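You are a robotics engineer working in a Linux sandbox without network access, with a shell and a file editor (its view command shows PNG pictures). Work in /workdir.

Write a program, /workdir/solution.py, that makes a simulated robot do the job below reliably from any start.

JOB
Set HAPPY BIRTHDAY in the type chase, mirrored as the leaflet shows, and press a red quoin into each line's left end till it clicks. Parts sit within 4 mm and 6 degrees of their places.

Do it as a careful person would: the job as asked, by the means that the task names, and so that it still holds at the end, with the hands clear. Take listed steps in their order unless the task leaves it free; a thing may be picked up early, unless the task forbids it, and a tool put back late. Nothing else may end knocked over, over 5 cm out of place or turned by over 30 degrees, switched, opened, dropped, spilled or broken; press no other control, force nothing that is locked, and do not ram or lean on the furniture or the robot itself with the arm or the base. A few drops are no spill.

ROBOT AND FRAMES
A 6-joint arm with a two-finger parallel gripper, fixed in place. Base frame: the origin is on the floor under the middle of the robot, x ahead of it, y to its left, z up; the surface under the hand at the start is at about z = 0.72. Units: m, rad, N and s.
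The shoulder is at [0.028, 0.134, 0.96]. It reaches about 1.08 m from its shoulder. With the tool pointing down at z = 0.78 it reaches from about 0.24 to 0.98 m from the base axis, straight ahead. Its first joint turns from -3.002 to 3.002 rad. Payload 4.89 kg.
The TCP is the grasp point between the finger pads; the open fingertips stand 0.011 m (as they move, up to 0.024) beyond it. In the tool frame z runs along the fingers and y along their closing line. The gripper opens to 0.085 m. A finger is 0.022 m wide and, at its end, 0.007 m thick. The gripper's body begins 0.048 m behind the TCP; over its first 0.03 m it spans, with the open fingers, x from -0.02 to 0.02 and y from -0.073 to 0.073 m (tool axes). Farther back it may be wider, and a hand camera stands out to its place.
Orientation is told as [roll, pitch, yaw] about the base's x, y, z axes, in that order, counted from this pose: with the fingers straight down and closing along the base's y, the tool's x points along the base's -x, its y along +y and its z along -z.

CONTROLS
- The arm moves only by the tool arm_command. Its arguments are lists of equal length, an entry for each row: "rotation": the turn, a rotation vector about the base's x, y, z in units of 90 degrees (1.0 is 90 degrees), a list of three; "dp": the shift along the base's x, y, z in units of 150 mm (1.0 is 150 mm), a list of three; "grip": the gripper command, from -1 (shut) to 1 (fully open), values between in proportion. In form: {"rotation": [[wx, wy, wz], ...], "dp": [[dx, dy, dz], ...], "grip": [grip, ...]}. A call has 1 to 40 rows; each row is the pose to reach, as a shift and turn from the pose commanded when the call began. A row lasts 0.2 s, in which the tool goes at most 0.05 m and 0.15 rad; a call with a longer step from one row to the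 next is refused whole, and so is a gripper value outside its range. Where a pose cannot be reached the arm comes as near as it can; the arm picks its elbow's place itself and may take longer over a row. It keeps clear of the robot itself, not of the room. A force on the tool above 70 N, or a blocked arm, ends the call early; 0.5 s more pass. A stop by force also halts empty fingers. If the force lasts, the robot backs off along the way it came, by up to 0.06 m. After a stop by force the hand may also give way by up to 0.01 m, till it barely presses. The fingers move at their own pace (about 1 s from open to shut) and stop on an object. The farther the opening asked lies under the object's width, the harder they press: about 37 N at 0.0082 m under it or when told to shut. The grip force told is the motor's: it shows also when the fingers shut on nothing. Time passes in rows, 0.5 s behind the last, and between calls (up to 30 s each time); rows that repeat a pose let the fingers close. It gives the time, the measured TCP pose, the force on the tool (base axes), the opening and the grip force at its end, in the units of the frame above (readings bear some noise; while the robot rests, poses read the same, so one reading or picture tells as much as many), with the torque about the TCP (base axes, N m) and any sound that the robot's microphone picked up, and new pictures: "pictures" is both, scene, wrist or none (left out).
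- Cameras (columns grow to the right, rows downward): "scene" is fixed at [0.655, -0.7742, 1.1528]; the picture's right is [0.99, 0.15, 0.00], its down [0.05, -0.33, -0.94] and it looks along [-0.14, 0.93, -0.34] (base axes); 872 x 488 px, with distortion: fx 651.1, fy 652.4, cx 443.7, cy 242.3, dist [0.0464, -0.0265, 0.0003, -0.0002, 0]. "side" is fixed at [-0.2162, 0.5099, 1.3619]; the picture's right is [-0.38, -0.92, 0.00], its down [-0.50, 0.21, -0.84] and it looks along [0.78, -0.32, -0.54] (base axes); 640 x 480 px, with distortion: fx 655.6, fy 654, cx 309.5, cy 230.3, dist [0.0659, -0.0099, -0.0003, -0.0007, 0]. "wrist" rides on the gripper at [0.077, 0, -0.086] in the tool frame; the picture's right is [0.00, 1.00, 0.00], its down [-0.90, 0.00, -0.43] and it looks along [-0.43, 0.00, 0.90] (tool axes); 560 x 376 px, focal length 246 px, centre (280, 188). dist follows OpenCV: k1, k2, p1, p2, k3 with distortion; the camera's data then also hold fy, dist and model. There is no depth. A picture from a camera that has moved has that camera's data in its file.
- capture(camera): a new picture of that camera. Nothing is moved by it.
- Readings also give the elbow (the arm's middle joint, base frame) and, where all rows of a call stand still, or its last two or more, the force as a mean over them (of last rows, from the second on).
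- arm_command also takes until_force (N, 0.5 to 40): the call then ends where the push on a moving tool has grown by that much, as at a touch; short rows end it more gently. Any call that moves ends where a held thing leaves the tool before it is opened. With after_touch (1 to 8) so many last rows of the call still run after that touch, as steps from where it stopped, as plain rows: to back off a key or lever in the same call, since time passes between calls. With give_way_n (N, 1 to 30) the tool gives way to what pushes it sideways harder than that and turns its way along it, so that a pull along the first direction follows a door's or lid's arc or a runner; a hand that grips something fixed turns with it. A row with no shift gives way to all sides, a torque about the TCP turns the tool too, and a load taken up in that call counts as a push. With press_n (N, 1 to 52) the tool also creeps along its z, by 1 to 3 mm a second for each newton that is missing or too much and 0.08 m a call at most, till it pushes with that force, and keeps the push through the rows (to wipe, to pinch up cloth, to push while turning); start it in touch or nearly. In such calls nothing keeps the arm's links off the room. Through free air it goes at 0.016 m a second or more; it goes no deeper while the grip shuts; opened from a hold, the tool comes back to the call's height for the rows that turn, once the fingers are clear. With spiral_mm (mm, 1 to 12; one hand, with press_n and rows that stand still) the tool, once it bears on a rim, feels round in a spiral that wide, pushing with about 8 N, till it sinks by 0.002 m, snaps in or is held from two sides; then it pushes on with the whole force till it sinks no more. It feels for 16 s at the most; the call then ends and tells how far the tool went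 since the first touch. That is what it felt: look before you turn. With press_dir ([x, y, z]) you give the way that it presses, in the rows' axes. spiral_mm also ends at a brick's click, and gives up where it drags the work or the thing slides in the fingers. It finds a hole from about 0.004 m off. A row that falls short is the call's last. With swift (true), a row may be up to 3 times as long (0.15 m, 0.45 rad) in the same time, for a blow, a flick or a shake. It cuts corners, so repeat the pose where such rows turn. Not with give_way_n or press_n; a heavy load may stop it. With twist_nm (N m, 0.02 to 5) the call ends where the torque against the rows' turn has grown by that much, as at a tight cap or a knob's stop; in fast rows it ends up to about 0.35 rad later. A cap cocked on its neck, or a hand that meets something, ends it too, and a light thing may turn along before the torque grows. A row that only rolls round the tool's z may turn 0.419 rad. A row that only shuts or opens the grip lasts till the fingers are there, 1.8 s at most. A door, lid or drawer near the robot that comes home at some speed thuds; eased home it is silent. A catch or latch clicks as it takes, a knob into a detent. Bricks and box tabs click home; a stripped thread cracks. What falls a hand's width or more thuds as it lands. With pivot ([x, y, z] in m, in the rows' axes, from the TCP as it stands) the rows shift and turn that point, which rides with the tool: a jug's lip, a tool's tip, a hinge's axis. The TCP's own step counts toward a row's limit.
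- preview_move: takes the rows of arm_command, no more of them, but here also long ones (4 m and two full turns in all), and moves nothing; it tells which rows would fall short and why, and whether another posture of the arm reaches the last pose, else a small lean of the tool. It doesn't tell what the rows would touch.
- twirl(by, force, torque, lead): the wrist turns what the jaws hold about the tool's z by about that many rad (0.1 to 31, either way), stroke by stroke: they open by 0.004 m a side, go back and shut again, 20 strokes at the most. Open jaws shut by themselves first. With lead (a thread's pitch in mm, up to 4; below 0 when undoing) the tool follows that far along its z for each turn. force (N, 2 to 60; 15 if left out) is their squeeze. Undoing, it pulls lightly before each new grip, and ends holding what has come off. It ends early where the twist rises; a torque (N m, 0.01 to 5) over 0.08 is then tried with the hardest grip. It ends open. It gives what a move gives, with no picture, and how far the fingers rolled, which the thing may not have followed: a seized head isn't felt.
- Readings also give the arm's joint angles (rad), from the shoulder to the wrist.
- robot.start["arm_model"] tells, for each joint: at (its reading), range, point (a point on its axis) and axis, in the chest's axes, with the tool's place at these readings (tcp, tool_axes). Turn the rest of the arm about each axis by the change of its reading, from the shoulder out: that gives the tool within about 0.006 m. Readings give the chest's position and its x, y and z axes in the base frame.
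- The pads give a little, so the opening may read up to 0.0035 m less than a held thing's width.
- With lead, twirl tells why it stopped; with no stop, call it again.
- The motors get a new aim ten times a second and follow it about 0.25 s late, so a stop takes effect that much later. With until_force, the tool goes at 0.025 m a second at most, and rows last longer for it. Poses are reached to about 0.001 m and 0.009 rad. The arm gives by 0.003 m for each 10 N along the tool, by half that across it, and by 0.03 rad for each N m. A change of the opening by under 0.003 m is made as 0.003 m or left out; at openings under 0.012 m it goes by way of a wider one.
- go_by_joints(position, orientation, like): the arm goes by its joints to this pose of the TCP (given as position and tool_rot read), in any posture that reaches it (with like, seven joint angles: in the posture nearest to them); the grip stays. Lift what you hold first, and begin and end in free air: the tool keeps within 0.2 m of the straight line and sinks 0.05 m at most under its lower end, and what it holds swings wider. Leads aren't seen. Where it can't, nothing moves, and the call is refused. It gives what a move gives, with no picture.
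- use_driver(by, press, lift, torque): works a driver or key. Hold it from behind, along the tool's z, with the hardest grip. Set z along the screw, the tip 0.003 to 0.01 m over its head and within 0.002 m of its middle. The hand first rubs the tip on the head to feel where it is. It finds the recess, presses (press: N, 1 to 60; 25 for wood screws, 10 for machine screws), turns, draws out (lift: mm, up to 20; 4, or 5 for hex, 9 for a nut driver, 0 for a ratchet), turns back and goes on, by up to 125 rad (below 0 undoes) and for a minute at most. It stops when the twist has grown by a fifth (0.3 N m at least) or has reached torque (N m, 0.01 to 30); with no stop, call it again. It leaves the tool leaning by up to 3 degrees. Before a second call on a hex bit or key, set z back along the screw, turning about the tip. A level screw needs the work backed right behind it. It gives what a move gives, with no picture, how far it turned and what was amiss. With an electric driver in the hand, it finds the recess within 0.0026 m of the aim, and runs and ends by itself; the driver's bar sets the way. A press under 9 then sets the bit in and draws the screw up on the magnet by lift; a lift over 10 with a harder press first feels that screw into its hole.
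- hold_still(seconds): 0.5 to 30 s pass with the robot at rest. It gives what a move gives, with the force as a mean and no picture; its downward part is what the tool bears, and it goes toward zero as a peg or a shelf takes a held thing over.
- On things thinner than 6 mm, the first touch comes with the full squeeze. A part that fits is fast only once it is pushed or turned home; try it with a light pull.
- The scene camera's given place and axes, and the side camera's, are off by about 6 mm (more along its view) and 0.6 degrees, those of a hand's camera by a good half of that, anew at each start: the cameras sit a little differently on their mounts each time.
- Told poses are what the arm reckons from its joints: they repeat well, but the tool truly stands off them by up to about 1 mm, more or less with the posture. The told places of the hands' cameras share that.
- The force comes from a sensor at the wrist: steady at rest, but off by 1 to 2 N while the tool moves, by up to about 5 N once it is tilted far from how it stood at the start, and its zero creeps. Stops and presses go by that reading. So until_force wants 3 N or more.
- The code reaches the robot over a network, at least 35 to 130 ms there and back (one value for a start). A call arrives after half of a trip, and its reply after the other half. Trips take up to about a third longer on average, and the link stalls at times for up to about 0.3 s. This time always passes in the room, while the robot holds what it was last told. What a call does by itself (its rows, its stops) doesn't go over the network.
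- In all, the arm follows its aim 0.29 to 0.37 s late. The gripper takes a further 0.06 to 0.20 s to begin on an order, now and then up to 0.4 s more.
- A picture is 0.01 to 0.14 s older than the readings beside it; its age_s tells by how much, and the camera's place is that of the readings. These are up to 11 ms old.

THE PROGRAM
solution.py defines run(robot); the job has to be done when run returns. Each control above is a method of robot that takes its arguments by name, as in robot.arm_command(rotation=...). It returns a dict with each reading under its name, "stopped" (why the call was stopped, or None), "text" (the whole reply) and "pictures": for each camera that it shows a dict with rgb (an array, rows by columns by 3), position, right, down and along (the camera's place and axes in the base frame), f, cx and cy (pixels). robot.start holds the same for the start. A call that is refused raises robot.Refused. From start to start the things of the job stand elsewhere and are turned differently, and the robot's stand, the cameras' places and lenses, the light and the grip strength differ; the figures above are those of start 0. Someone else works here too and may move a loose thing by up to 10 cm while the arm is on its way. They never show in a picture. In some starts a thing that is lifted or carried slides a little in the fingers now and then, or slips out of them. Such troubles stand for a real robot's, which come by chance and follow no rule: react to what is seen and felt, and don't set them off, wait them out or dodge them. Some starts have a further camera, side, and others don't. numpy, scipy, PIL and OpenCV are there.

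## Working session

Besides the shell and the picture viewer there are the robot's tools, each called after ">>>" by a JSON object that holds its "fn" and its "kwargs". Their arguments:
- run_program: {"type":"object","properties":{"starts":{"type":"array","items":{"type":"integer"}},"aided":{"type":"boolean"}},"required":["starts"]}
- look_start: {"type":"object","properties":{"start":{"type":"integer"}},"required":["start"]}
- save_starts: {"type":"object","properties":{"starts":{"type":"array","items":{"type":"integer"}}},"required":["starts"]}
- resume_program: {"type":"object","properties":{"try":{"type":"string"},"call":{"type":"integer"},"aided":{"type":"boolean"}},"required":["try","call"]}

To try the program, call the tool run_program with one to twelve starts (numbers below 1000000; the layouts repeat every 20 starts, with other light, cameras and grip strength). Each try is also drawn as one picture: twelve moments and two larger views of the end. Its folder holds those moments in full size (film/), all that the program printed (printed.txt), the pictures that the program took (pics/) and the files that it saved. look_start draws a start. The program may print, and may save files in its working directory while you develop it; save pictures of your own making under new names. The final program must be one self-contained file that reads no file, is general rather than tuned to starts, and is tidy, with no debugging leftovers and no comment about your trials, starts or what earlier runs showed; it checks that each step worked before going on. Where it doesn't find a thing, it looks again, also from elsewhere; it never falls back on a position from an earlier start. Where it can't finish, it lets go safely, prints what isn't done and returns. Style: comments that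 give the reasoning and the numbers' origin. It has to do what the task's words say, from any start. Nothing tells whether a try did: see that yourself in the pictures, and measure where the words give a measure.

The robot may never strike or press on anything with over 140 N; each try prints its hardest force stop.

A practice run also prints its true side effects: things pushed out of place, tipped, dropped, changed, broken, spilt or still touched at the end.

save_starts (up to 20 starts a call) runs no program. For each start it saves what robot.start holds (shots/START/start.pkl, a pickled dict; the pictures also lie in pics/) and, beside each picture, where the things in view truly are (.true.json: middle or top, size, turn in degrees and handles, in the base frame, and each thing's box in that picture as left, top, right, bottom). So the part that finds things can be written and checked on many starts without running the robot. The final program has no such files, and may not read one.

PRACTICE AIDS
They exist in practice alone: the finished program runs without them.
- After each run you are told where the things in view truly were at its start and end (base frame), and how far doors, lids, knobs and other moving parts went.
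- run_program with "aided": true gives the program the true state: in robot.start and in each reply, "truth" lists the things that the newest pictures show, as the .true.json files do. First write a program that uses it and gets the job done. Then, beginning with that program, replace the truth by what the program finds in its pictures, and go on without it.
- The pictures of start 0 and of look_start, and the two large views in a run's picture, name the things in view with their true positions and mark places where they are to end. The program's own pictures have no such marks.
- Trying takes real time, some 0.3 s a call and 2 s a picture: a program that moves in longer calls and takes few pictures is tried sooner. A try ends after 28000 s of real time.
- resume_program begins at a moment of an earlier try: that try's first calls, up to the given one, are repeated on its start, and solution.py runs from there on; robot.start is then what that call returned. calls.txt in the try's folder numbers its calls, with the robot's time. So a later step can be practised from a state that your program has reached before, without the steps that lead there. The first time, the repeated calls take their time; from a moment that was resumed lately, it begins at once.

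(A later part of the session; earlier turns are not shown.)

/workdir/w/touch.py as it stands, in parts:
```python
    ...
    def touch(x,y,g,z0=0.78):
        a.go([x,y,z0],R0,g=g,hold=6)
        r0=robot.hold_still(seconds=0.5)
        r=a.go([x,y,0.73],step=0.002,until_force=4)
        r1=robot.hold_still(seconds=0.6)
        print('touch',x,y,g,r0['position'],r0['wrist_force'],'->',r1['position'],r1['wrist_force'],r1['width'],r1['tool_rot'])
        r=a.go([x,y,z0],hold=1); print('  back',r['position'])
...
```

View /workdir/w/m.png

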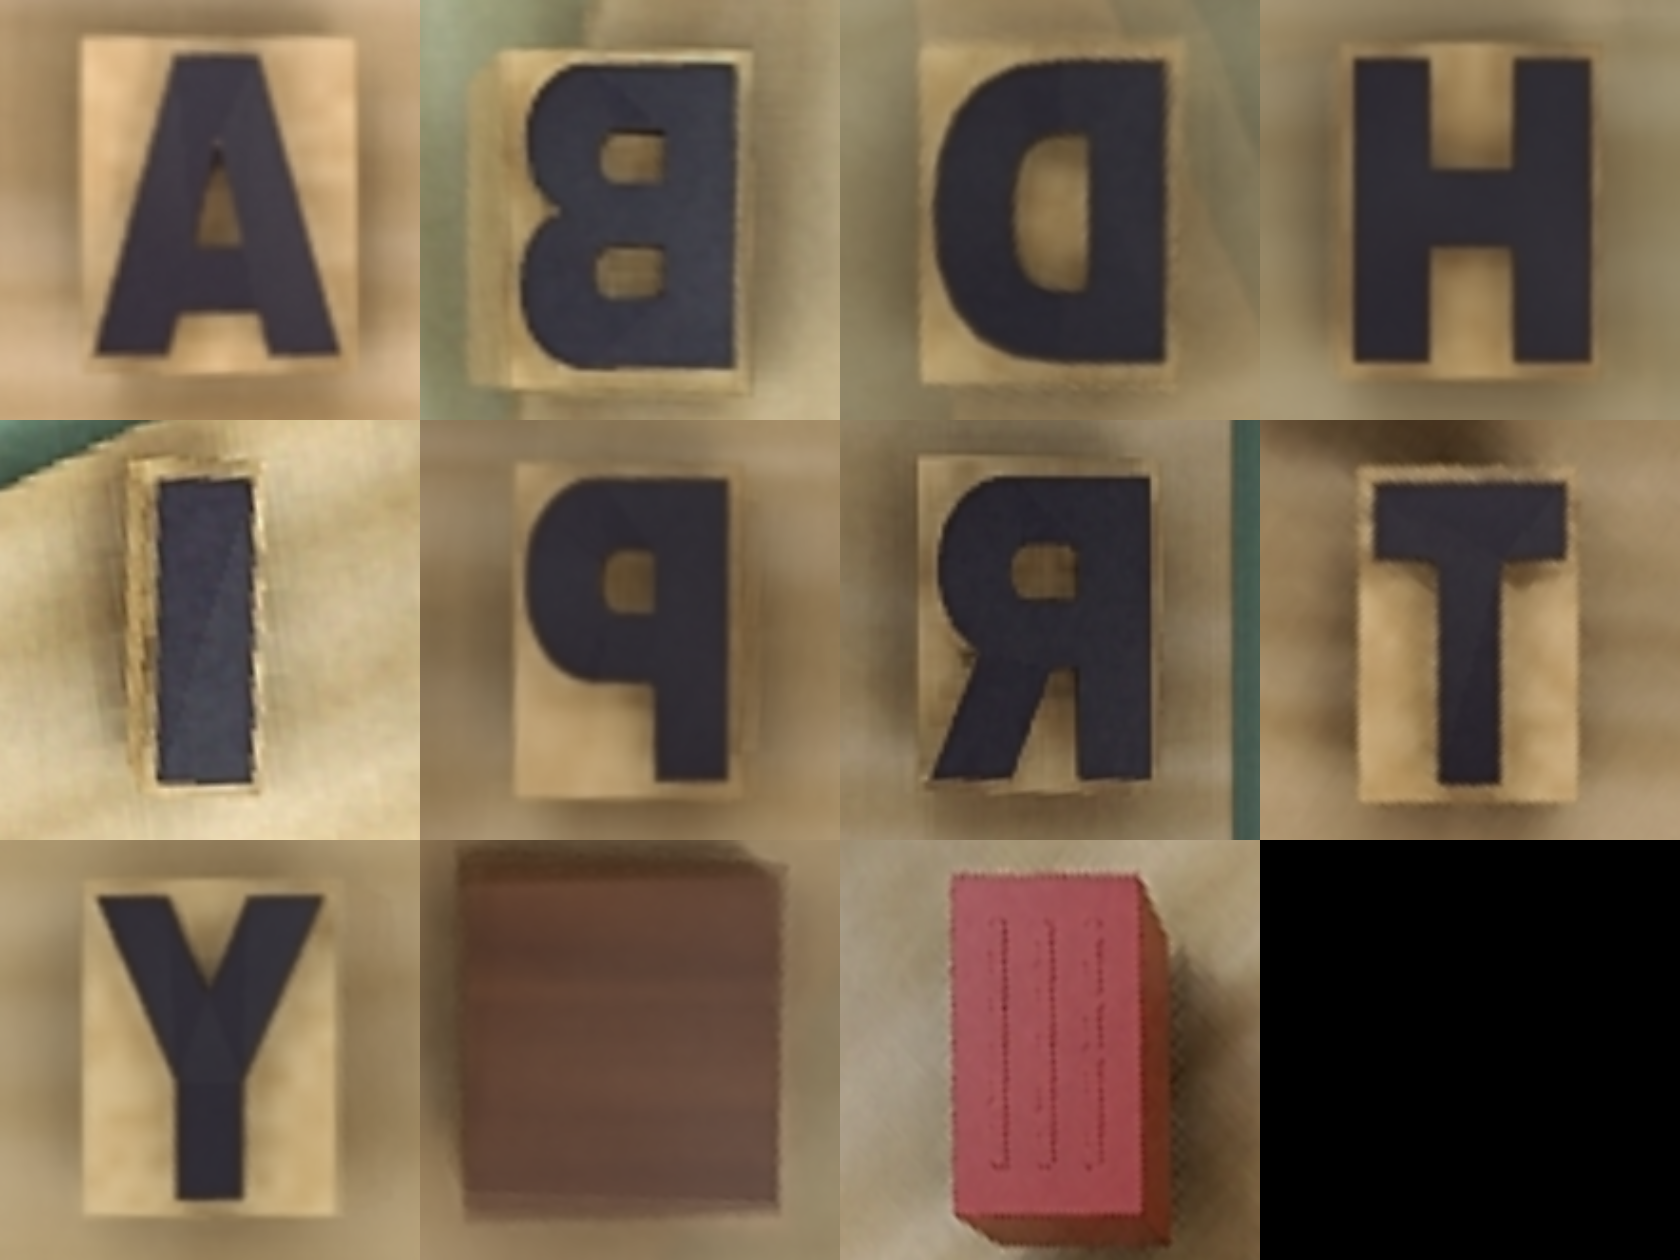

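```bash
cd /workdir; mkdir -p src; cat > src/a_head.py <<'E'
"""Set HAPPY BIRTHDAY, mirrored, in the type chase and lock both lines with the red quoins.

The chase is found in the start pictures and then serves as the target that calibrates the hand
camera. The parts are found by laying a drawn model of each over the hand camera's pictures. A part
that is tilted, lies on its side, is hemmed in or is at the edge of the reach is first put down
upright on a free spot. Every part is looked at before it is taken, in the hand, and once it is set.
Units are m, rad and N; a pose is a 4 x 4 matrix in the base frame.
"""
import itertools

import cv2
import numpy as np
from scipy.optimize import least_squares
from scipy.spatial.transform import Rotation

# ------------------------------------------------------------------------------------------------
# The kit. Sizes were measured in rectified close-ups, heights by touch.
# Chase frame: origin in the middle of the frame's top, x toward the brass marks (the lines' right
# ends), y toward the upper line. A part's frame: origin in the middle of its underside, y toward
# the letter's head, z out of its face. A set part has the axes of the chase.
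# ------------------------------------------------------------------------------------------------
TABLE_GUESS = 0.72              # from the task; only used until the chase has been touched
BOARD_THICK = 0.009
CHASE_HEIGHT = 0.015
CHASE_HALF = np.array([0.1266, 0.0646])
CHANNEL_DEPTH = 0.010
CHANNEL_END = 0.1115            # the channels run from -x to +x of this
BODY = 0.036                    # every part's size across the line
SHOULDER = 0.019                # height of a block's wooden body
FACE = 0.023                    # height of a letter's raised face
WIDTH = {"A": 0.0295, "B": 0.0257, "D": 0.0275, "H": 0.0282, "I": 0.013, "P": 0.0242, "R": 0.0262,
         "T": 0.0235, "Y": 0.0268, "spacer": 0.0332, "quoin": 0.020}
QUOIN_HEIGHT = 0.0205
# The leaflet's steps 2 and 3: each line's y and its parts from the right end leftward.
LINES = ((0.0308, ("spacer", "H", "A", "P", "P", "Y", "spacer")), (-0.0308, tuple("BIRTHDAY")))
# Outlines of the mirrored faces, then of their holes, as x y pairs in mm.
GLYPHS = {
    "A": ("-13.2 -16 -5.4 -16 -4.3 -11.3 4.3 -11.3 5.4 -16 13.2 -16 4.7 16 -4.7 16",
          "-2.7 -4.3 0 7.5 2.7 -4.3"),
    "B": ("11.3 -16 11.3 16 -3.5 16 -7.3 15 -9.7 12.5 -10.7 8.5 -10.2 4.5 -8.8 2 -6.9 0.6 -9.3 -1 "
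          "-10.8 -3.5 -11.3 -7.5 -10.5 -11.8 -8 -14.8 -4 -16",
          "3.6 3.4 -1.5 3.4 -3 4.7 -3 7.7 -1.5 9 3.6 9", "3.6 -8.7 -2 -8.7 -3.6 -7.3 -3.6 -4.4 -2 -3 3.6 -3"),
    "D": ("12.2 -16 12.2 16 1 16 -4 15 -8 12.3 -10.8 7.8 -12.2 2.5 -12.2 -2.5 -10.8 -8 -8 -12.4 -4 -15 1 -16",
          "4.1 -8.4 0.5 -8.2 -2.2 -6.5 -3.8 -2.5 -3.8 2.5 -2.2 6.5 0.5 8.2 4.1 8.4"),
    "H": ("-12.6 -16 -4.4 -16 -4.4 -3.9 4.4 -3.9 4.4 -16 12.6 -16 12.6 16 4.4 16 4.4 3.9 -4.4 3.9 -4.4 16 -12.6 16",),
    "I": ("-5 -16 5 -16 5 16 -5 16",),
    "P": ("10.6 -16 10.6 16 -2.5 16 -6.5 14.7 -9.4 11.3 -10.6 7 -10.6 3.5 -9.4 -1 -6.5 -4.3 -2.5 -5.6 2.8 -5.6 2.8 -16",
          "2.8 1.7 -1 1.7 -2.6 3.3 -2.6 6.8 -1 8.4 2.8 8.4"),
    "R": ("11.6 -16 11.6 16 -3 16 -7 14.8 -9.8 11.5 -10.8 7 -10.2 2.5 -8.7 -0.5 -6.5 -2.5 -11.6 -16 -3.5 -16 "
          "0.7 -4.2 3.8 -4.2 3.8 -16", "3.8 3 -1.3 3 -3 4.5 -3 7.4 -1.3 8.9 3.8 8.9"),
    "T": ("-3.3 -16 3.3 -16 3.3 7.7 10.2 7.7 10.2 16 -10.2 16 -10.2 7.7 -3.3 7.7",),
    "Y": ("-3.6 -16 3.6 -16 3.6 -3.3 11.9 16 4.3 16 0 6.2 -4.3 16 -11.9 16 -3.6 -3.3",),
}
OUTLINES = {kind: [np.array(ring.split(), float).reshape(-1, 2) / 1000 for ring in rings]
            for kind, rings in GLYPHS.items()}

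# ------------------------------------------------------------------------------------------------
# Geometry
# ------------------------------------------------------------------------------------------------
UP = np.array([0.0, 0.0, 1.0])
DOWNWARD = np.diag([-1.0, 1.0, -1.0])       # the tool's axes at roll = pitch = yaw = 0
CORNERS = np.array(list(itertools.product((0, 1), repeat=3)), float)


def pose(position=(0, 0, 0), rotvec=(0, 0, 0)):
    result = np.eye(4)
    result[:3, :3] = Rotation.from_rotvec(rotvec).as_matrix()
    result[:3, 3] = position
    return result


def flat(position, yaw):
    return pose(position, (0, 0, yaw))


def carry(frame, points):
    """Points given in a frame, told in the frame that this one is given in."""
    return np.asarray(points) @ frame[:3, :3].T + frame[:3, 3]


def shifted(frame, shift):
    return pose(shift) @ frame


def turned(frame, rotvec, pivot):
    return pose(pivot, rotvec) @ pose(-np.asarray(pivot)) @ frame


def rotvec_of(matrix):
    return Rotation.from_matrix(matrix[:3, :3]).as_rotvec()


def yaw_of(frame):
    return np.arctan2(frame[1, 0], frame[0, 0])


def wrap(angle, period=2 * np.pi):
    return (angle + period / 2) % period - period / 2


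def unit(vector):
    return vector / np.linalg.norm(vector, axis=-1, keepdims=True)


def norm(vector):
    return np.linalg.norm(vector, axis=-1)


def box_corners(low, high):
    return np.asarray(low) + CORNERS * np.subtract(high, low)


E
cat > src/b_view.py <<'E'
# ------------------------------------------------------------------------------------------------
# The gripper's shape, in the tool frame
# ------------------------------------------------------------------------------------------------
FULL_OPENING = 0.085
FINGER_HALF = 0.011


def fingertip(opening):
    """How far the tips stand beyond the TCP: they swing on 57 mm links, from 24 mm shut to 11 open."""
    return np.sqrt(0.05715 ** 2 - (opening / 2 - 0.006) ** 2) - 0.0328


def finger_boxes(opening):
    """Tip, shank and linkage of both fingers, as (low, high) corners."""
    inner, tip = opening / 2, fingertip(opening)
    boxes = []
    for side in (-1, 1):
        for half, outer, start, end in ((FINGER_HALF, inner + 0.0075, tip - 0.018, tip),
                                        (FINGER_HALF, inner + 0.014, tip - 0.038, tip - 0.018),
                                        (0.015, inner + 0.030, -0.048, tip - 0.034)):
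            y = sorted((side * inner, side * outer))
            boxes.append(((-half, y[0], start), (half, y[1], end)))
    return boxes


# ------------------------------------------------------------------------------------------------
# Pictures
# ------------------------------------------------------------------------------------------------
class View:
    """A picture with its camera. For the hand camera, `tool` and `opening` tell where the fingers are."""

    def __init__(self, picture, mount=np.zeros(6), tool=None, opening=FULL_OPENING):
        self.rgb = picture["rgb"].astype(np.float32)
        self.size = np.array(self.rgb.shape[1::-1])
        self.focal = np.array([picture["f"], picture.get("fy", picture["f"])])
        self.centre = np.array([picture["cx"], picture["cy"]]) - 0.5
        self.distortion = picture.get("dist")
        axes = np.array([picture["right"], picture["down"], picture["along"]]).T
        self.told = pose(picture["position"], rotvec_of(axes))
        self.tool, self.opening = tool, opening
        self.remount(mount)

    def remount(self, mount):
        """Apply the calibration: a shift and a turn of the camera in its own axes."""
        self.frame = self.told @ pose(mount[:3], mount[3:])
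        self.eye = self.frame[:3, 3]
        self._clear = None

    def project(self, points):
        local = (points - self.eye) @ self.frame[:3, :3]
        plane = local[..., :2] / np.maximum(local[..., 2:], 1e-3)
        if self.distortion is not None:
            r2 = np.minimum((plane ** 2).sum(-1, keepdims=True), 1.0)
            plane = plane * (1 + self.distortion[0] * r2 + self.distortion[1] * r2 ** 2)
        return np.clip(plane * self.focal + self.centre, -5000, 5000)

    def lift(self, pixel, height):
        """The point at this height that a pixel of the hand camera shows."""
        ray = self.frame[:3, :3] @ np.append((pixel - self.centre) / self.focal, 1)
        return self.eye + ray * (height - self.eye[2]) / min(ray[2], -1e-3)

    @property
    def clear(self):
        """1 where the gripper doesn't hide the scene."""
        if self._clear is None:
            mask = np.ones(self.rgb.shape[:2], np.uint8)
            if self.tool is not None:
                for low, high in finger_boxes(self.opening) + [((-0.022, -0.075, -0.06), (0.022, 0.075, -0.04))]:
                    hull = cv2.convexHull(self.project(carry(self.tool, box_corners(low, high))).astype(np.int32))
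                    cv2.fillConvexPoly(mask, hull, 0)
            self._clear = cv2.erode(mask, np.ones((5, 5), np.uint8)).astype(np.float32)
        return self._clear

    def shows(self, points):
        """The share of these points that is in the picture and not behind the gripper."""
        return float(sample(self.clear, self.project(points)[None], 0).mean())


def sample(image, pixels, outside=np.nan):
    pixels = pixels.astype(np.float32)
    return cv2.remap(image, pixels[..., 0], pixels[..., 1], cv2.INTER_LINEAR,
                     borderMode=cv2.BORDER_CONSTANT, borderValue=(outside,) * 4)


def blur(image, sigma):
    return cv2.GaussianBlur(image, (0, 0), sigma) if sigma > 0 else image


E
cat > src/d_part.py <<'E'
# ------------------------------------------------------------------------------------------------
# Parts: a drawn model, fitted to pictures
# ------------------------------------------------------------------------------------------------
# The corners of each side of a box (see CORNERS), in the order -x, +x, -y, +y, -z, +z.
SIDES = ((0, 1, 3, 2), (4, 5, 7, 6), (0, 1, 5, 4), (2, 3, 7, 6), (0, 2, 6, 4), (1, 3, 7, 5))
GLYPH_WALL, GLYPH_FACE = 7, 8       # labels in a drawing; 0 is the background, 1 to 6 are the sides
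FINE = 4                            # drawings are made this much finer than the picture


class Part:
    def __init__(self, kind, frame):
        self.kind, self.frame = kind, frame
        self.letter = kind in OUTLINES
        self.width = WIDTH[kind]
        body = QUOIN_HEIGHT if kind == "quoin" else SHOULDER
        self.low = np.array([-self.width / 2, -BODY / 2, 0])
        self.high = np.array([self.width / 2, BODY / 2, body])
        self.height = FACE if self.letter else body

    def at(self, frame):
        return Part(self.kind, frame)

    @property
    def middle(self):
        return carry(self.frame, (self.low + self.high) / 2)

    @property
    def corners(self):
        return carry(self.frame, box_corners(self.low, (*self.high[:2], self.height)))

    @property
    def tilt(self):
        return np.arccos(np.clip(self.frame[2, 2], -1, 1))

    def draw(self, view, origin, size, fine=FINE):
        """The labels of what the camera sees of the part, in a window of its picture."""
        canvas = np.zeros((size[1] * fine, size[0] * fine), np.uint8)
        eye = (view.eye - self.frame[:3, 3]) @ self.frame[:3, :3]

        def pixels(points):         # with four bits behind the point, as OpenCV takes them
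            return np.rint(((view.project(carry(self.frame, points)) - origin + 0.5) * fine - 0.5) * 16).astype(np.int32)

        def draw_body():
            corners = pixels(box_corners(self.low, self.high))
            for k, side in enumerate(SIDES):
                if eye[k // 2] > self.high[k // 2] if k % 2 else eye[k // 2] < self.low[k // 2]:
                    cv2.fillConvexPoly(canvas, corners[list(side)], k + 1, shift=4)

        def draw_glyph():           # its walls as a stack of slices
            rings = OUTLINES[self.kind]
            ends = np.cumsum([len(ring) for ring in rings])[:-1]
            outline = np.vstack(rings)
            foot, face = (pixels(np.c_[outline, np.full(len(outline), z)]) for z in (SHOULDER, FACE))
            for share in np.linspace(0, 1, 5):
                label = GLYPH_FACE if share == 1 and eye[2] > FACE else GLYPH_WALL
                cv2.fillPoly(canvas, np.split((foot + share * (face - foot)).astype(np.int32), ends), label, shift=4)

        if self.letter and eye[2] <= SHOULDER:
            draw_glyph()
        draw_body()
        if self.letter and eye[2] > SHOULDER:
            draw_glyph()
        return canvas

    def window(self, view, margin):
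        """Origin and size of the picture's window round the part, or None if little of it is in view."""
        pixels = view.project(self.corners)
        origin = np.maximum(np.floor(pixels.min(0)) - margin, 0).astype(int)
        size = np.minimum(np.ceil(pixels.max(0)) + margin, view.size).astype(int) - origin
        return (origin, size) if size.min() > 2 * margin else None


def crop(image, origin, size):
    return image[origin[1]:origin[1] + size[1], origin[0]:origin[0] + size[0]]


class Overlay:
    """A part's drawing laid over one picture, in the colours that suit the picture best.

    Light, glare and colour cast vary, so each side's colour is solved for, and the background is
    continued inward from around the part. Only the places of the edges say where the part is.
    """
    LENS_BLUR = 0.8     # px

    def __init__(self, part, view, window, smoothing):
        self.view, self.window = view, window
        self.sigma = np.hypot(self.LENS_BLUR, smoothing)
        raw = crop(view.rgb, *window)
        clear = crop(view.clear, *window)
        self.seen = blur(raw * clear[..., None], smoothing) / (blur(clear, smoothing)[..., None] + 1e-6)
        canvas = part.draw(view, *window)
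        labels = [k for k in range(1, 9) if (canvas == k).any()]
        cover = np.stack([self.shrink((canvas == k).astype(np.float32), 0) for k in labels or [1]], -1)
        inside = cover.sum(-1) > 0.02
        around = clear * (1 - cv2.dilate(inside.astype(np.float32), np.ones((3, 3), np.uint8)))
        self.background = ((blur(raw * around[..., None], 2) + 1e-3 * blur(raw * around[..., None], 8))
                           / (blur(around, 2) + 1e-3 * blur(around, 8) + 1e-9)[..., None])
        reach = 2 * int(self.sigma + 2) + 1
        self.used = (cv2.dilate(inside.astype(np.uint8), np.ones((reach, reach), np.uint8)) * clear) > 0
        cover = blur(cover, self.sigma).reshape(cover.shape)[self.used].astype(float)
        target = self.seen[self.used] - (1 - cover.sum(1, keepdims=True)) * self.background[self.used]
        mean = raw[inside].mean(0) if inside.any() else np.zeros(3)
        colours = mean + np.linalg.solve(cover.T @ cover + 2 * np.eye(cover.shape[1]),
                                         cover.T @ (target - cover.sum(1, keepdims=True) * mean))
        self.palette = np.tile(np.append(mean, 1), (9, 1)).astype(np.float32)
        self.palette[labels or [1], :3] = colours
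        self.palette[0] = 0
        self.error = target - cover @ colours

    def shrink(self, fine, sigma):
        return blur(cv2.resize(fine, tuple(self.window[1]), interpolation=cv2.INTER_AREA), sigma)

    def paint(self, part):
        painted = self.shrink(self.palette.take(part.draw(self.view, *self.window), axis=0), self.sigma)[self.used]
        return painted[:, :3] + (1 - painted[:, 3:]) * self.background[self.used]


def moved(part, step):
    """The part after a shift and a turn about its middle, given as six numbers in the base's axes."""
    return part.at(shifted(turned(part.frame, step[3:], part.middle), step[:3]))


SLIDING = np.eye(6)[[0, 1, 5]]      # the ways in which a part that lies flat can move
FREE = np.eye(6)


def fit_part(part, views, freedoms, smoothings=(2.5, 2.5, 1.2, 1.2, 0, 0)):
    """Gauss-Newton from blurred to sharp; pixels that are off by much more than 25 levels count less."""
    for smoothing in smoothings:
        normal, gradient = np.zeros((len(freedoms),) * 2), np.zeros(len(freedoms))
        probes = freedoms * np.repeat([0.0005, 0.0005 / 0.015], 3)      # each moves the edges by about 0.5 mm
        for view in views:
            window = part.window(view, 8)
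            if window is None:
                continue
            overlay = Overlay(part, view, window, smoothing)
            slopes = np.array([(overlay.paint(moved(part, probe)) - overlay.paint(moved(part, -probe))) / 2
                               for probe in probes]).reshape(len(probes), -1)
            weights = np.repeat(1 / (1 + (norm(overlay.error) / 25) ** 2), 3)
            normal += (slopes * weights) @ slopes.T
            gradient += (slopes * weights) @ overlay.error.ravel()
        step = np.linalg.solve(normal + (1e-3 * np.trace(normal) / len(normal) + 1) * np.eye(len(normal)), gradient)
        # Solving for the colours soaks up part of every error, so the steps come out short.
        part = moved(part, np.clip(1.5 * step, -10, 10) @ probes)
    return part


E
cat > w/lib.py <<'E'
import glob,pickle,time,sys
src=''.join(open(f).read() for f in sorted(glob.glob('/workdir/src/*.py')))
exec(compile(src,'src','exec'),globals())
def tool_of(r):
    T=np.eye(4); T[:3,:3]=Rotation.from_euler('xyz',r['tool_rot']).as_matrix()@DOWNWARD; T[:3,3]=r['position']; return T
def kind_of(th): return {'spacing':'spacer','spring':'quoin'}.get(th['name'].split()[0]) or th['name'].split()[1].upper()
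def truth_part(th):
    c=np.array(th['centre']); c[2]=0.720 if c[2]<0.735 else 0.7288
    return Part(kind_of(th),flat(c,np.radians(th['yaw'])))
def datasets():
    cal=pickle.load(open('/workdir/w/cal.pkl','rb'))
    for f,x in cal.items():
        D=pickle.load(open(f,'rb')); m=np.r_[x[:3],-x[3:6]]
        for r in D['log']: r['view']=View(r['pictures']['wrist'],m,tool_of(r),r['width'])
        D['name']=f[14:-8]; D['chase']=flat([x[6],x[7],x[9]],x[8]); D['mount']=m
        yield D
def outline(im,part,view,s,col=(0,255,0),off=(0,0)):
    c=part.draw(view,np.array(off),np.array([im.shape[1]//s,im.shape[0]//s]),s)
    e=(c!=np.roll(c,1,0))|(c!=np.roll(c,1,1)); im[:e.shape[0],:e.shape[1]][e]=col
def tile(part,view,s=3,n=100,more=()):
    p=view.project(part.middle); o=np.clip((p-n/2).astype(int),0,view.size-n)
    im=cv2.resize(crop(view.rgb*(0.6+0.4*view.clear[...,None])+(1-view.clear[...,None])*[40,0,40],o,(n,n)),None,fx=s,fy=s,interpolation=cv2.INTER_CUBIC).clip(0,255).astype(np.uint8)
    for q in more: outline(im,q,view,s,(255,0,255),o)
    outline(im,part,view,s,(0,255,0),o); return im
def sheet(ims,cols,fn='/workdir/w/m.png'):
    ims=list(ims)
    while len(ims)%cols: ims.append(ims[0]*0)
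    cv2.imwrite(fn,np.vstack([np.hstack(ims[i:i+cols]) for i in range(0,len(ims),cols)])[...,::-1].astype(np.uint8))
E
cat > w/t5.py <<'E'
import sys; sys.path.insert(0,'w')
from lib import *
ims=[];E=[];rng=np.random.default_rng(0); t=time.time(); FIT=[]
for D in datasets():
    for r in D['log']:
        if r['tag'][0]!='hover': continue
        th=r['tag'][1]
        if th['tilt']>0 or not any(th['centre']==q['centre'] for q in r['truth']): continue
        p0=truth_part(th); v=r['view']
        p=fit_part(moved(p0,np.r_[rng.normal(0,0.0015,2),0,0,0,rng.normal(0,0.06)]),[v],SLIDING)
        q=fit_part(p,[v],SLIDING,(0,0,0))
        e=np.r_[(p.middle-p0.middle)[:2]*1000,np.degrees(wrap(yaw_of(p.frame)-yaw_of(p0.frame))),(q.middle-p.middle)[:2]*1000,((p.middle-p0.middle)@v.tool[:3,:2])*1000]; E.append(e)
        if np.abs(e[:3]).max()>1.6: print(D['name'],p.kind,e.round(1))
        if len(E)%5==0: ims.append(tile(p,v,3,80))
print(len(E),(time.time()-t)/len(E),np.mean(E,0).round(2),np.std(E,0).round(2)); sheet(ims[:24],6)
E
python3 w/t5.py
```

```text
9 P [-0.6 -0.1  2.6 -0.4  0.1 -0.5  0.3]
103 D [-0.   1.7 -0.3 -0.   0.  -1.6 -0.4]
110 P [ 1.   0.4  1.8  0.3  0.  -1.   0.4]
116 P [ 1.9  0.4  0.8  0.  -0.  -1.8 -0.6]
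137 0.05389107056777843 [ 0.36  0.24  0.12  0.02  0.03 -0.49 -0.22] [0.55 0.61 0.47 0.12 0.07 0.54 0.54]
```

View /workdir/w/m.png

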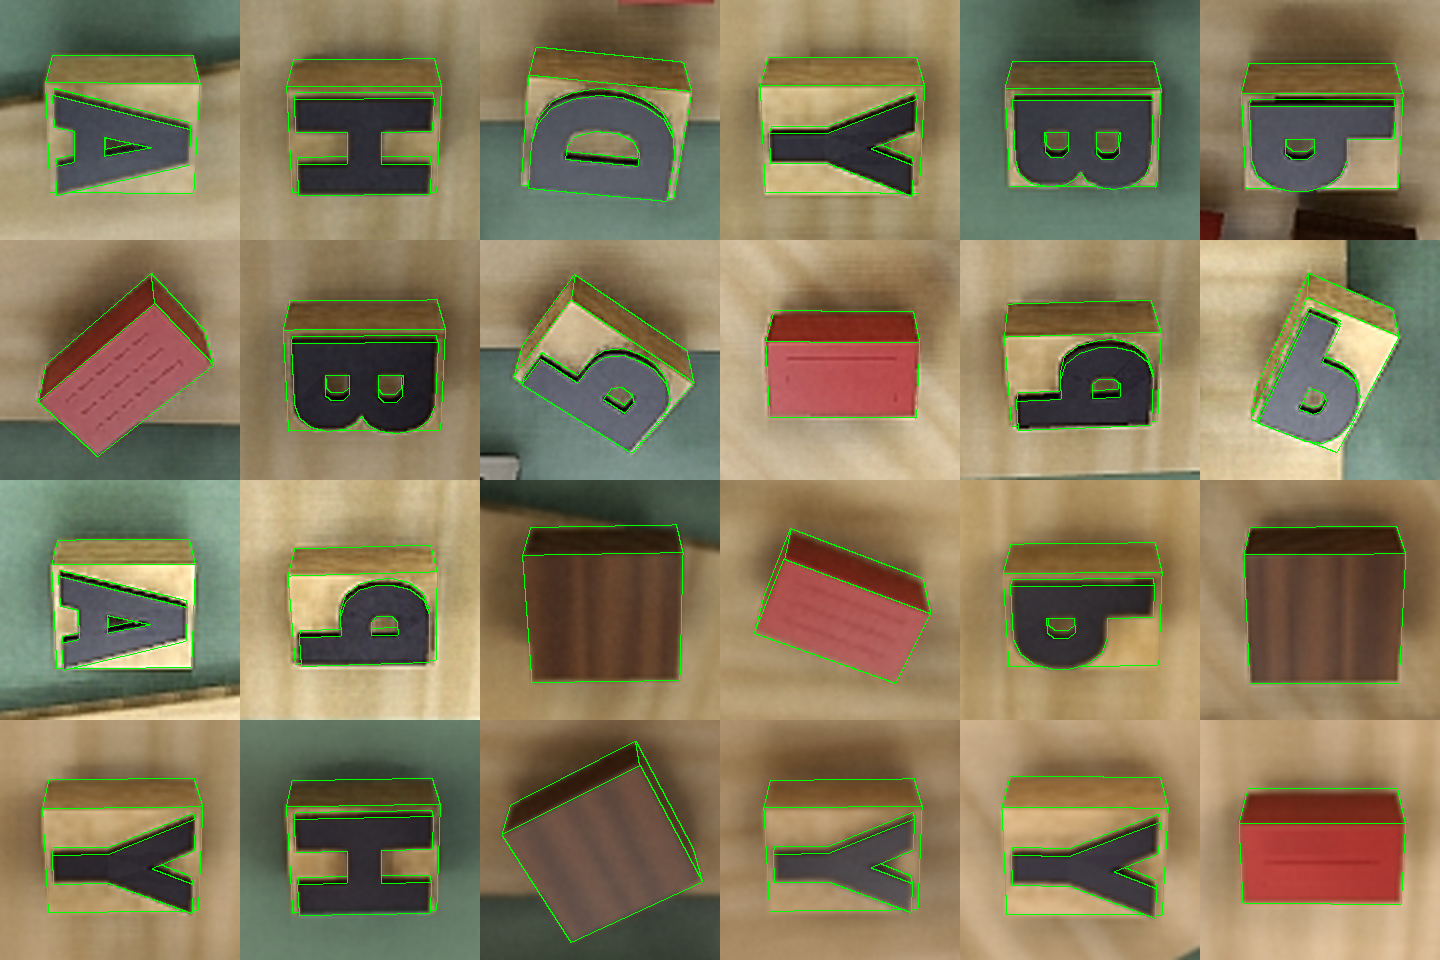

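```bash
cd /workdir; cat > w/t6.py <<'E'
import sys; sys.path.insert(0,'w')
import lib
from lib import *
S=[]
for D in datasets():
    for r in D['log']:
        if r['tag'][0]!='hover': continue
        th=r['tag'][1]
        if th['tilt']>0 or not any(th['centre']==q['centre'] for q in r['truth']): continue
        p=truth_part(th); p.frame[2,3]=0.720 if p.frame[2,3]<0.725 else 0.729
        S.append([fit_part(p,[r['view']],SLIDING),r['view']])
def cost(sel):
    c=0
    for p,v in sel:
        w=p.window(v,8); q=fit_part(Part(p.kind,p.frame),[v],SLIDING,(0,0))
        o=Overlay(q,v,w,0); c+=np.log1p((norm(o.error)/25)**2).mean()
    return c/len(sel)
def scan(get,put,sel,name,d=(-.0008,-.0004,0,.0004,.0008)):
    x0=get(); c=[]
    for x in d: put(x0+x); c.append(cost(sel))
    a=np.polyfit(d,c,2); b=np.clip(-a[1]/2/a[0],-.0012,.0012); put(x0+b); print(name,len(sel),round((x0+b)*1000,2),np.round(c,4))
Ls=[s for s in S if s[0].letter]
for it in range(2):
  scan(lambda:lib.SHOULDER,lambda x:setattr(lib,'SHOULDER',x),Ls[::3],'shoulder')
  scan(lambda:lib.FACE,lambda x:setattr(lib,'FACE',x),Ls[::3],'face')
  scan(lambda:lib.BODY,lambda x:setattr(lib,'BODY',x),Ls[::3],'body')
for k in WIDTH:
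    if k=='spacer': lib.SHOULDER=0.019; scan(lambda:lib.SHOULDER,lambda x:setattr(lib,'SHOULDER',x),[s for s in S if s[0].kind==k],'spacer h')
    scan(lambda:WIDTH[k],lambda x:WIDTH.__setitem__(k,x),[s for s in S if s[0].kind==k],k)
scan(lambda:lib.QUOIN_HEIGHT,lambda x:setattr(lib,'QUOIN_HEIGHT',x),[s for s in S if s[0].kind=='quoin'],'qh')
E
python3 w/t6.py
```

```text
shoulder 37 20.11 [0.4459 0.4316 0.4197 0.4103 0.4072]
face 37 22.9 [0.4156 0.4069 0.4062 0.4109 0.4213]
body 37 35.68 [0.408  0.4048 0.4058 0.4123 0.4208]
shoulder 37 19.97 [0.4095 0.4058 0.4047 0.4074 0.416 ]
face 37 22.84 [0.4147 0.4056 0.4042 0.4087 0.4179]
body 37 35.69 [0.4144 0.4078 0.4051 0.407  0.4142]
A 17 29.31 [0.4431 0.4357 0.4368 0.4424 0.4551]
B 7 24.78 [0.3901 0.3923 0.3955 0.4008 0.4091]
D 10 27.05 [0.3856 0.3848 0.3873 0.3921 0.4041]
H 19 27.73 [0.3649 0.3636 0.3663 0.372  0.3815]
I 8 12.56 [0.3012 0.2947 0.3005 0.3085 0.3123]
P 17 24.34 [0.4322 0.4217 0.4182 0.418  0.4247]
R 6 26.37 [0.4183 0.4073 0.3983 0.4012 0.4075]
T 6 23.47 [0.3724 0.3605 0.3575 0.3625 0.3747]
Y 20 27.09 [0.461  0.4455 0.4365 0.4332 0.4407]
spacer h 17 17.91 [0.2158 0.2177 0.222  0.2281 0.2355]
spacer 17 33.26 [0.2336 0.2224 0.2161 0.2191 0.2293]
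quoin 10 19.65 [0.2243 0.2176 0.2211 0.236  0.2581]
qh 10 19.3 [0.2078 0.2113 0.2176 0.2237 0.2317]
```

```bash
cd /workdir; cat > w/t7.py <<'E'
import sys; sys.path.insert(0,'w')
from lib import *
cols={'board':(255,200,120),'table':(0,200,0),'glyph':(0,0,255),'gwall':(120,120,255),'wtop':(255,255,0),'wside':(255,120,0),'sptop':(255,0,255),'spside':(130,0,130),'quoin':(255,0,0),'chase':(0,255,255),'leaf':(255,255,255),'shirt':(120,160,0)}
tiles=[]; ALL={}
for D in datasets():
    P={k:[] for k in cols}
    for r in D['log']:
        if r['tag']!='survey': continue
        v=r['view']; im=blur(v.rgb,0.7)
        def add(k,m): P[k].append(im[(cv2.erode(m.astype(np.uint8),np.ones((2,2)))*v.clear)>0])
        def area(k,u0,u1,v0,v1,z):
            m=np.zeros(im.shape[:2],np.uint8); cv2.fillConvexPoly(m,v.project(carry(D['chase'],[[u0,v0,z],[u1,v0,z],[u1,v1,z],[u0,v1,z]])).astype(np.int32),1); add(k,(m>0)&free)
        free=np.ones(im.shape[:2],bool)
        for th in r['truth']:
            p=truth_part(th)
            if th['tilt']==0: p=fit_part(p,[v],SLIDING,(1,0))
            c=p.draw(v,np.zeros(2),v.size,1); free&=cv2.dilate(c,np.ones((9,9)))==0
            if th['tilt']>0: continue
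            if p.letter: add('glyph',c==8); add('gwall',c==7); add('wtop',c==6); add('wside',(c>0)&(c<6))
            elif p.kind=='spacer': add('sptop',c==6); add('spside',(c>0)&(c<6))
            else: add('quoin',c>0)
        area('board',0.14,0.33,-0.1,0.1,-0.015); area('board',-0.12,0.12,-0.105,-0.075,-0.015); area('table',-0.3,0.3,-0.28,-0.14,-0.024); area('chase',-.12,.12,-.06,.06,0); area('leaf',-.15,.15,.19,.25,-0.024); area('shirt',-.5,-.43,.06,.16,0)
    P={k:np.vstack(x) for k,x in P.items()}; ALL[D['name']]=P
    def feat(x): l=np.log(x+12); return np.c_[l[:,0]-l[:,1],l[:,1]-l[:,2],l.mean(1)]
    ref=np.median(feat(P['board']),0); print(D['name'],ref.round(2),np.median(P['board'],0).round(),(np.median(feat(P['table']),0)-ref).round(2))
    for k in cols:
        ALL[D['name']][k]=feat(P[k])-ref
A=np.zeros((800,800,3),np.uint8);B=A.copy();rng=np.random.default_rng(0)
for n in range(30):
  for P in ALL.values():
    for k,c in cols.items():
        if len(P[k])==0: continue
        f=P[k][rng.integers(0,len(P[k]),12)]
        for a,b,l in f:
            cv2.circle(A,(int((a+0.6)*400),int((0.9-b)*400)),1,c,-1); cv2.circle(B,(int((a+b+1)*350),int((0.5-l)*300)),1,c,-1)
for x in np.arange(-1,1.5,0.2):
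    cv2.putText(A,'%.1f'%x,(int((x+0.6)*400)-12,790),0,.4,(255,255,255)); cv2.putText(A,'%.1f'%x,(0,int((0.9-x)*400)+4),0,.4,(255,255,255)); cv2.putText(B,'%.1f'%x,(int((x+1)*350)-12,790),0,.4,(255,255,255)); cv2.putText(B,'%.1f'%(x-1),(0,int((0.5-x+1)*300)+4),0,.4,(255,255,255))
for i,(k,c) in enumerate(cols.items()): cv2.putText(A,k,(700,20+16*i),0,.5,c)
sheet([A,B],2)
E
python3 w/t7.py
```

```text
7 [0.08 0.22 5.14] [181. 166. 130.] [-0.31 -0.1  -0.25]
9 [0.1  0.24 5.16] [188. 170. 131.] [-0.33 -0.1  -0.34]
103 [0.12 0.22 4.99] [160. 141. 110.] [-0.32 -0.1  -0.23]
104 [0.11 0.22 5.19] [196. 175. 138.] [-0.3  -0.11 -0.22]
110 [0.09 0.23 5.33] [225. 203. 159.] [-0.28 -0.11 -0.21]
111 [0.14 0.31 5.09] [186. 160. 114.] [-0.32 -0.11 -0.25]
114 [0.14 0.26 5.1 ] [185. 158. 119.] [-0.32 -0.1  -0.28]
115 [0.17 0.28 4.95] [162. 134.  98.] [-0.31 -0.11 -0.28]
116 [0.15 0.23 5.16] [197. 168. 130.] [-0.28 -0.11 -0.23]
119 [0.12 0.24 5.07] [175. 155. 118.] [-0.33 -0.1  -0.3 ]
```

View /workdir/w/m.png

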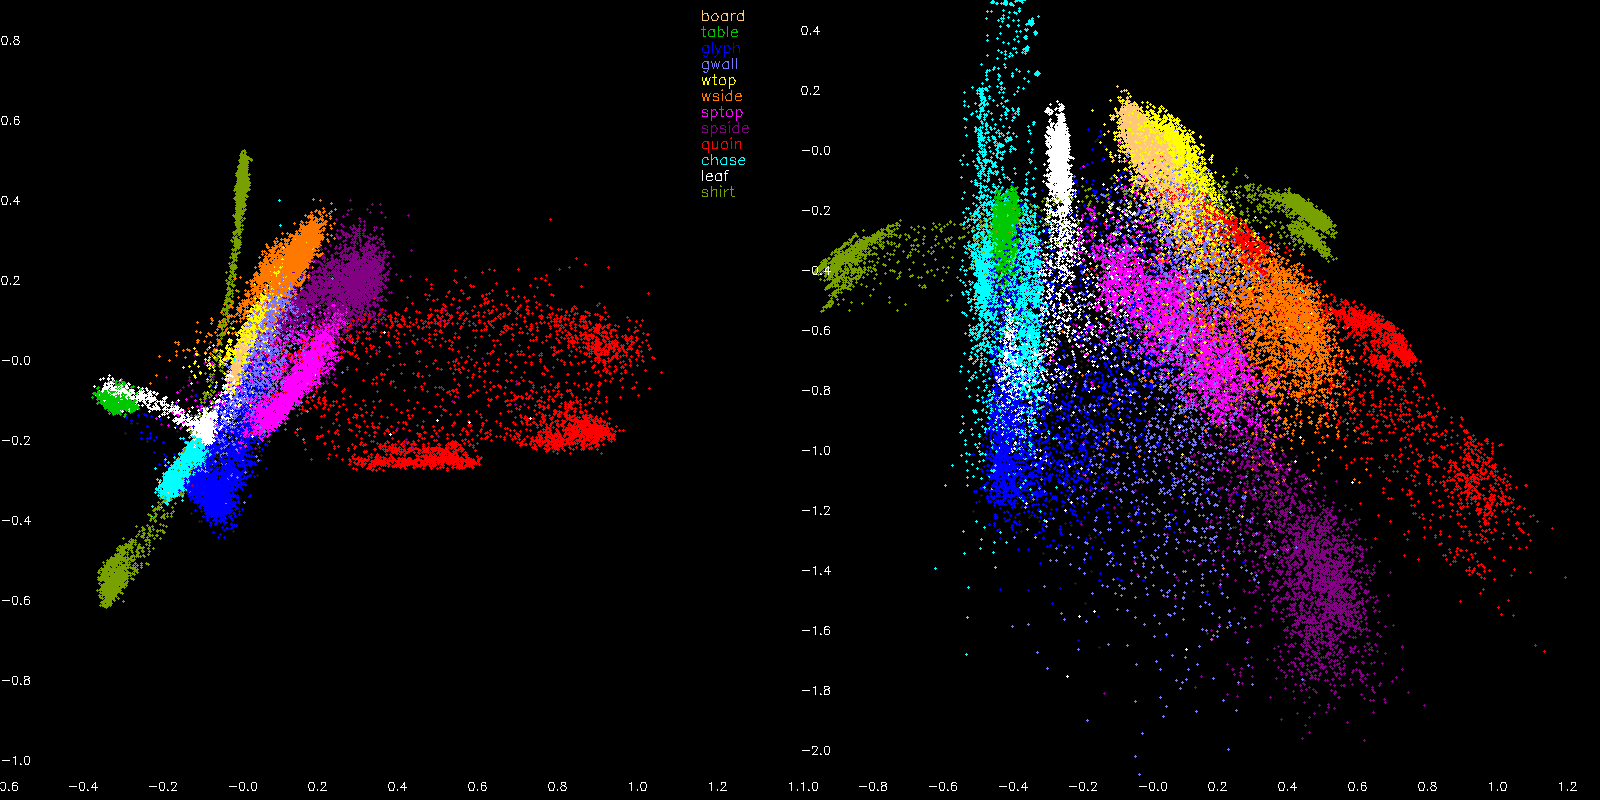

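```bash
cd /workdir; python3 - <<'E'
s=open('src/a_head.py').read()
s=s.replace("SHOULDER = 0.019 ","SHOULDER = 0.020 ").replace("FACE = 0.023  ","FACE = 0.0233 ").replace("QUOIN_HEIGHT = 0.0205",'PLAIN_HEIGHT = {"spacer": 0.0187, "quoin": 0.020}').replace('"B": 0.0257','"B": 0.0255').replace('"H": 0.0282','"H": 0.028').replace('"P": 0.0242','"P": 0.0243').replace('"Y": 0.0268','"Y": 0.027')
open('src/a_head.py','w').write(s)
s=open('src/d_part.py').read()
s=s.replace('body = QUOIN_HEIGHT if kind == "quoin" else SHOULDER','body = PLAIN_HEIGHT.get(kind, SHOULDER)')
open('src/d_part.py','w').write(s)
s=open('w/t7.py').read()
s=s[:s.index('A=np.zeros((800')]
s=s.replace("if r['tag']!='survey': continue","if r['tag'] in('first','cal'): continue").replace("np.c_[l[:,0]-l[:,1],l[:,1]-l[:,2],l.mean(1)]","np.c_[l[:,0]-1.55*l[:,1]+0.55*l[:,2],l[:,1]-l[:,2],l.mean(1)]").replace("print(D['name'],ref","(D['name'],ref").replace("m.astype(np.uint8),np.ones((2,2))","m.astype(np.uint8),np.ones((3,3))")
s=s.replace("            if th['tilt']==0: p=fit_part(p,[v],SLIDING,(1,0))","            if v.shows(p.corners)==0: continue\n            if th['tilt']==0: p=fit_part(p,[v],SLIDING,(1,0))").replace("        def area(k,u0,u1,v0,v1,z):\n","        def area(k,u0,u1,v0,v1,z):\n            if r['tag']!='survey': return\n")
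s+='''
for k in cols:
    f=np.vstack([P[k] for P in ALL.values()]); print(k,len(f),*[np.percentile(f[:,i],[2,16,50,84,98]).round(2) for i in range(3)])
'''
open('w/t7b.py','w').write(s)
E
python3 w/t7b.py
```

```text
board 632500 [-0.02 -0.01  0.    0.01  0.02] [-0.06 -0.03  0.    0.04  0.08] [-0.27 -0.1   0.    0.07  0.13]
table 1414647 [-0.29 -0.27 -0.25 -0.23 -0.21] [-0.12 -0.11 -0.11 -0.09 -0.08] [-0.42 -0.33 -0.26 -0.21 -0.16]
glyph 509425 [0.03 0.05 0.11 0.14 0.18] [-0.39 -0.36 -0.32 -0.27 -0.11] [-1.27 -1.11 -0.93 -0.52 -0.29]
gwall 12978 [-0.01  0.02  0.06  0.14  0.21] [-0.21 -0.06  0.06  0.13  0.2 ] [-2.14 -1.76 -1.34 -0.8  -0.39]
wtop 254240 [-0.03 -0.02 -0.01  0.01  0.03] [-0.05  0.    0.07  0.13  0.17] [-0.63 -0.29 -0.08  0.04  0.13]
wside 380218 [-0.08 -0.03 -0.    0.02  0.04] [0.12 0.2  0.26 0.31 0.36] [-0.98 -0.77 -0.59 -0.45 -0.32]
sptop 160208 [0.1  0.13 0.17 0.2  0.23] [-0.2  -0.16 -0.08  0.03  0.09] [-0.97 -0.8  -0.57 -0.37 -0.24]
spside 59553 [0.04 0.1  0.16 0.21 0.26] [0.04 0.13 0.19 0.23 0.29] [-1.77 -1.58 -1.39 -1.18 -0.81]
quoin 98422 [0.3  0.48 0.67 0.91 1.01] [-0.28 -0.26 -0.19  0.07  0.14] [-1.38 -1.11 -0.54 -0.24 -0.11]
chase 850269 [-0.02 -0.01  0.01  0.02  0.04] [-0.33 -0.31 -0.27 -0.23 -0.2 ] [-1.03 -0.7  -0.43 -0.07  0.48]
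leaf 166815 [-0.28 -0.12  0.01  0.02  0.04] [-0.2  -0.18 -0.17 -0.1  -0.05] [-0.88 -0.63 -0.1   0.03  0.11]
shirt 47354 [-0.27 -0.25 -0.22 -0.01  0.02] [-0.59 -0.54  0.41  0.46  0.49] [-0.46 -0.36 -0.24 -0.18 -0.13]
```

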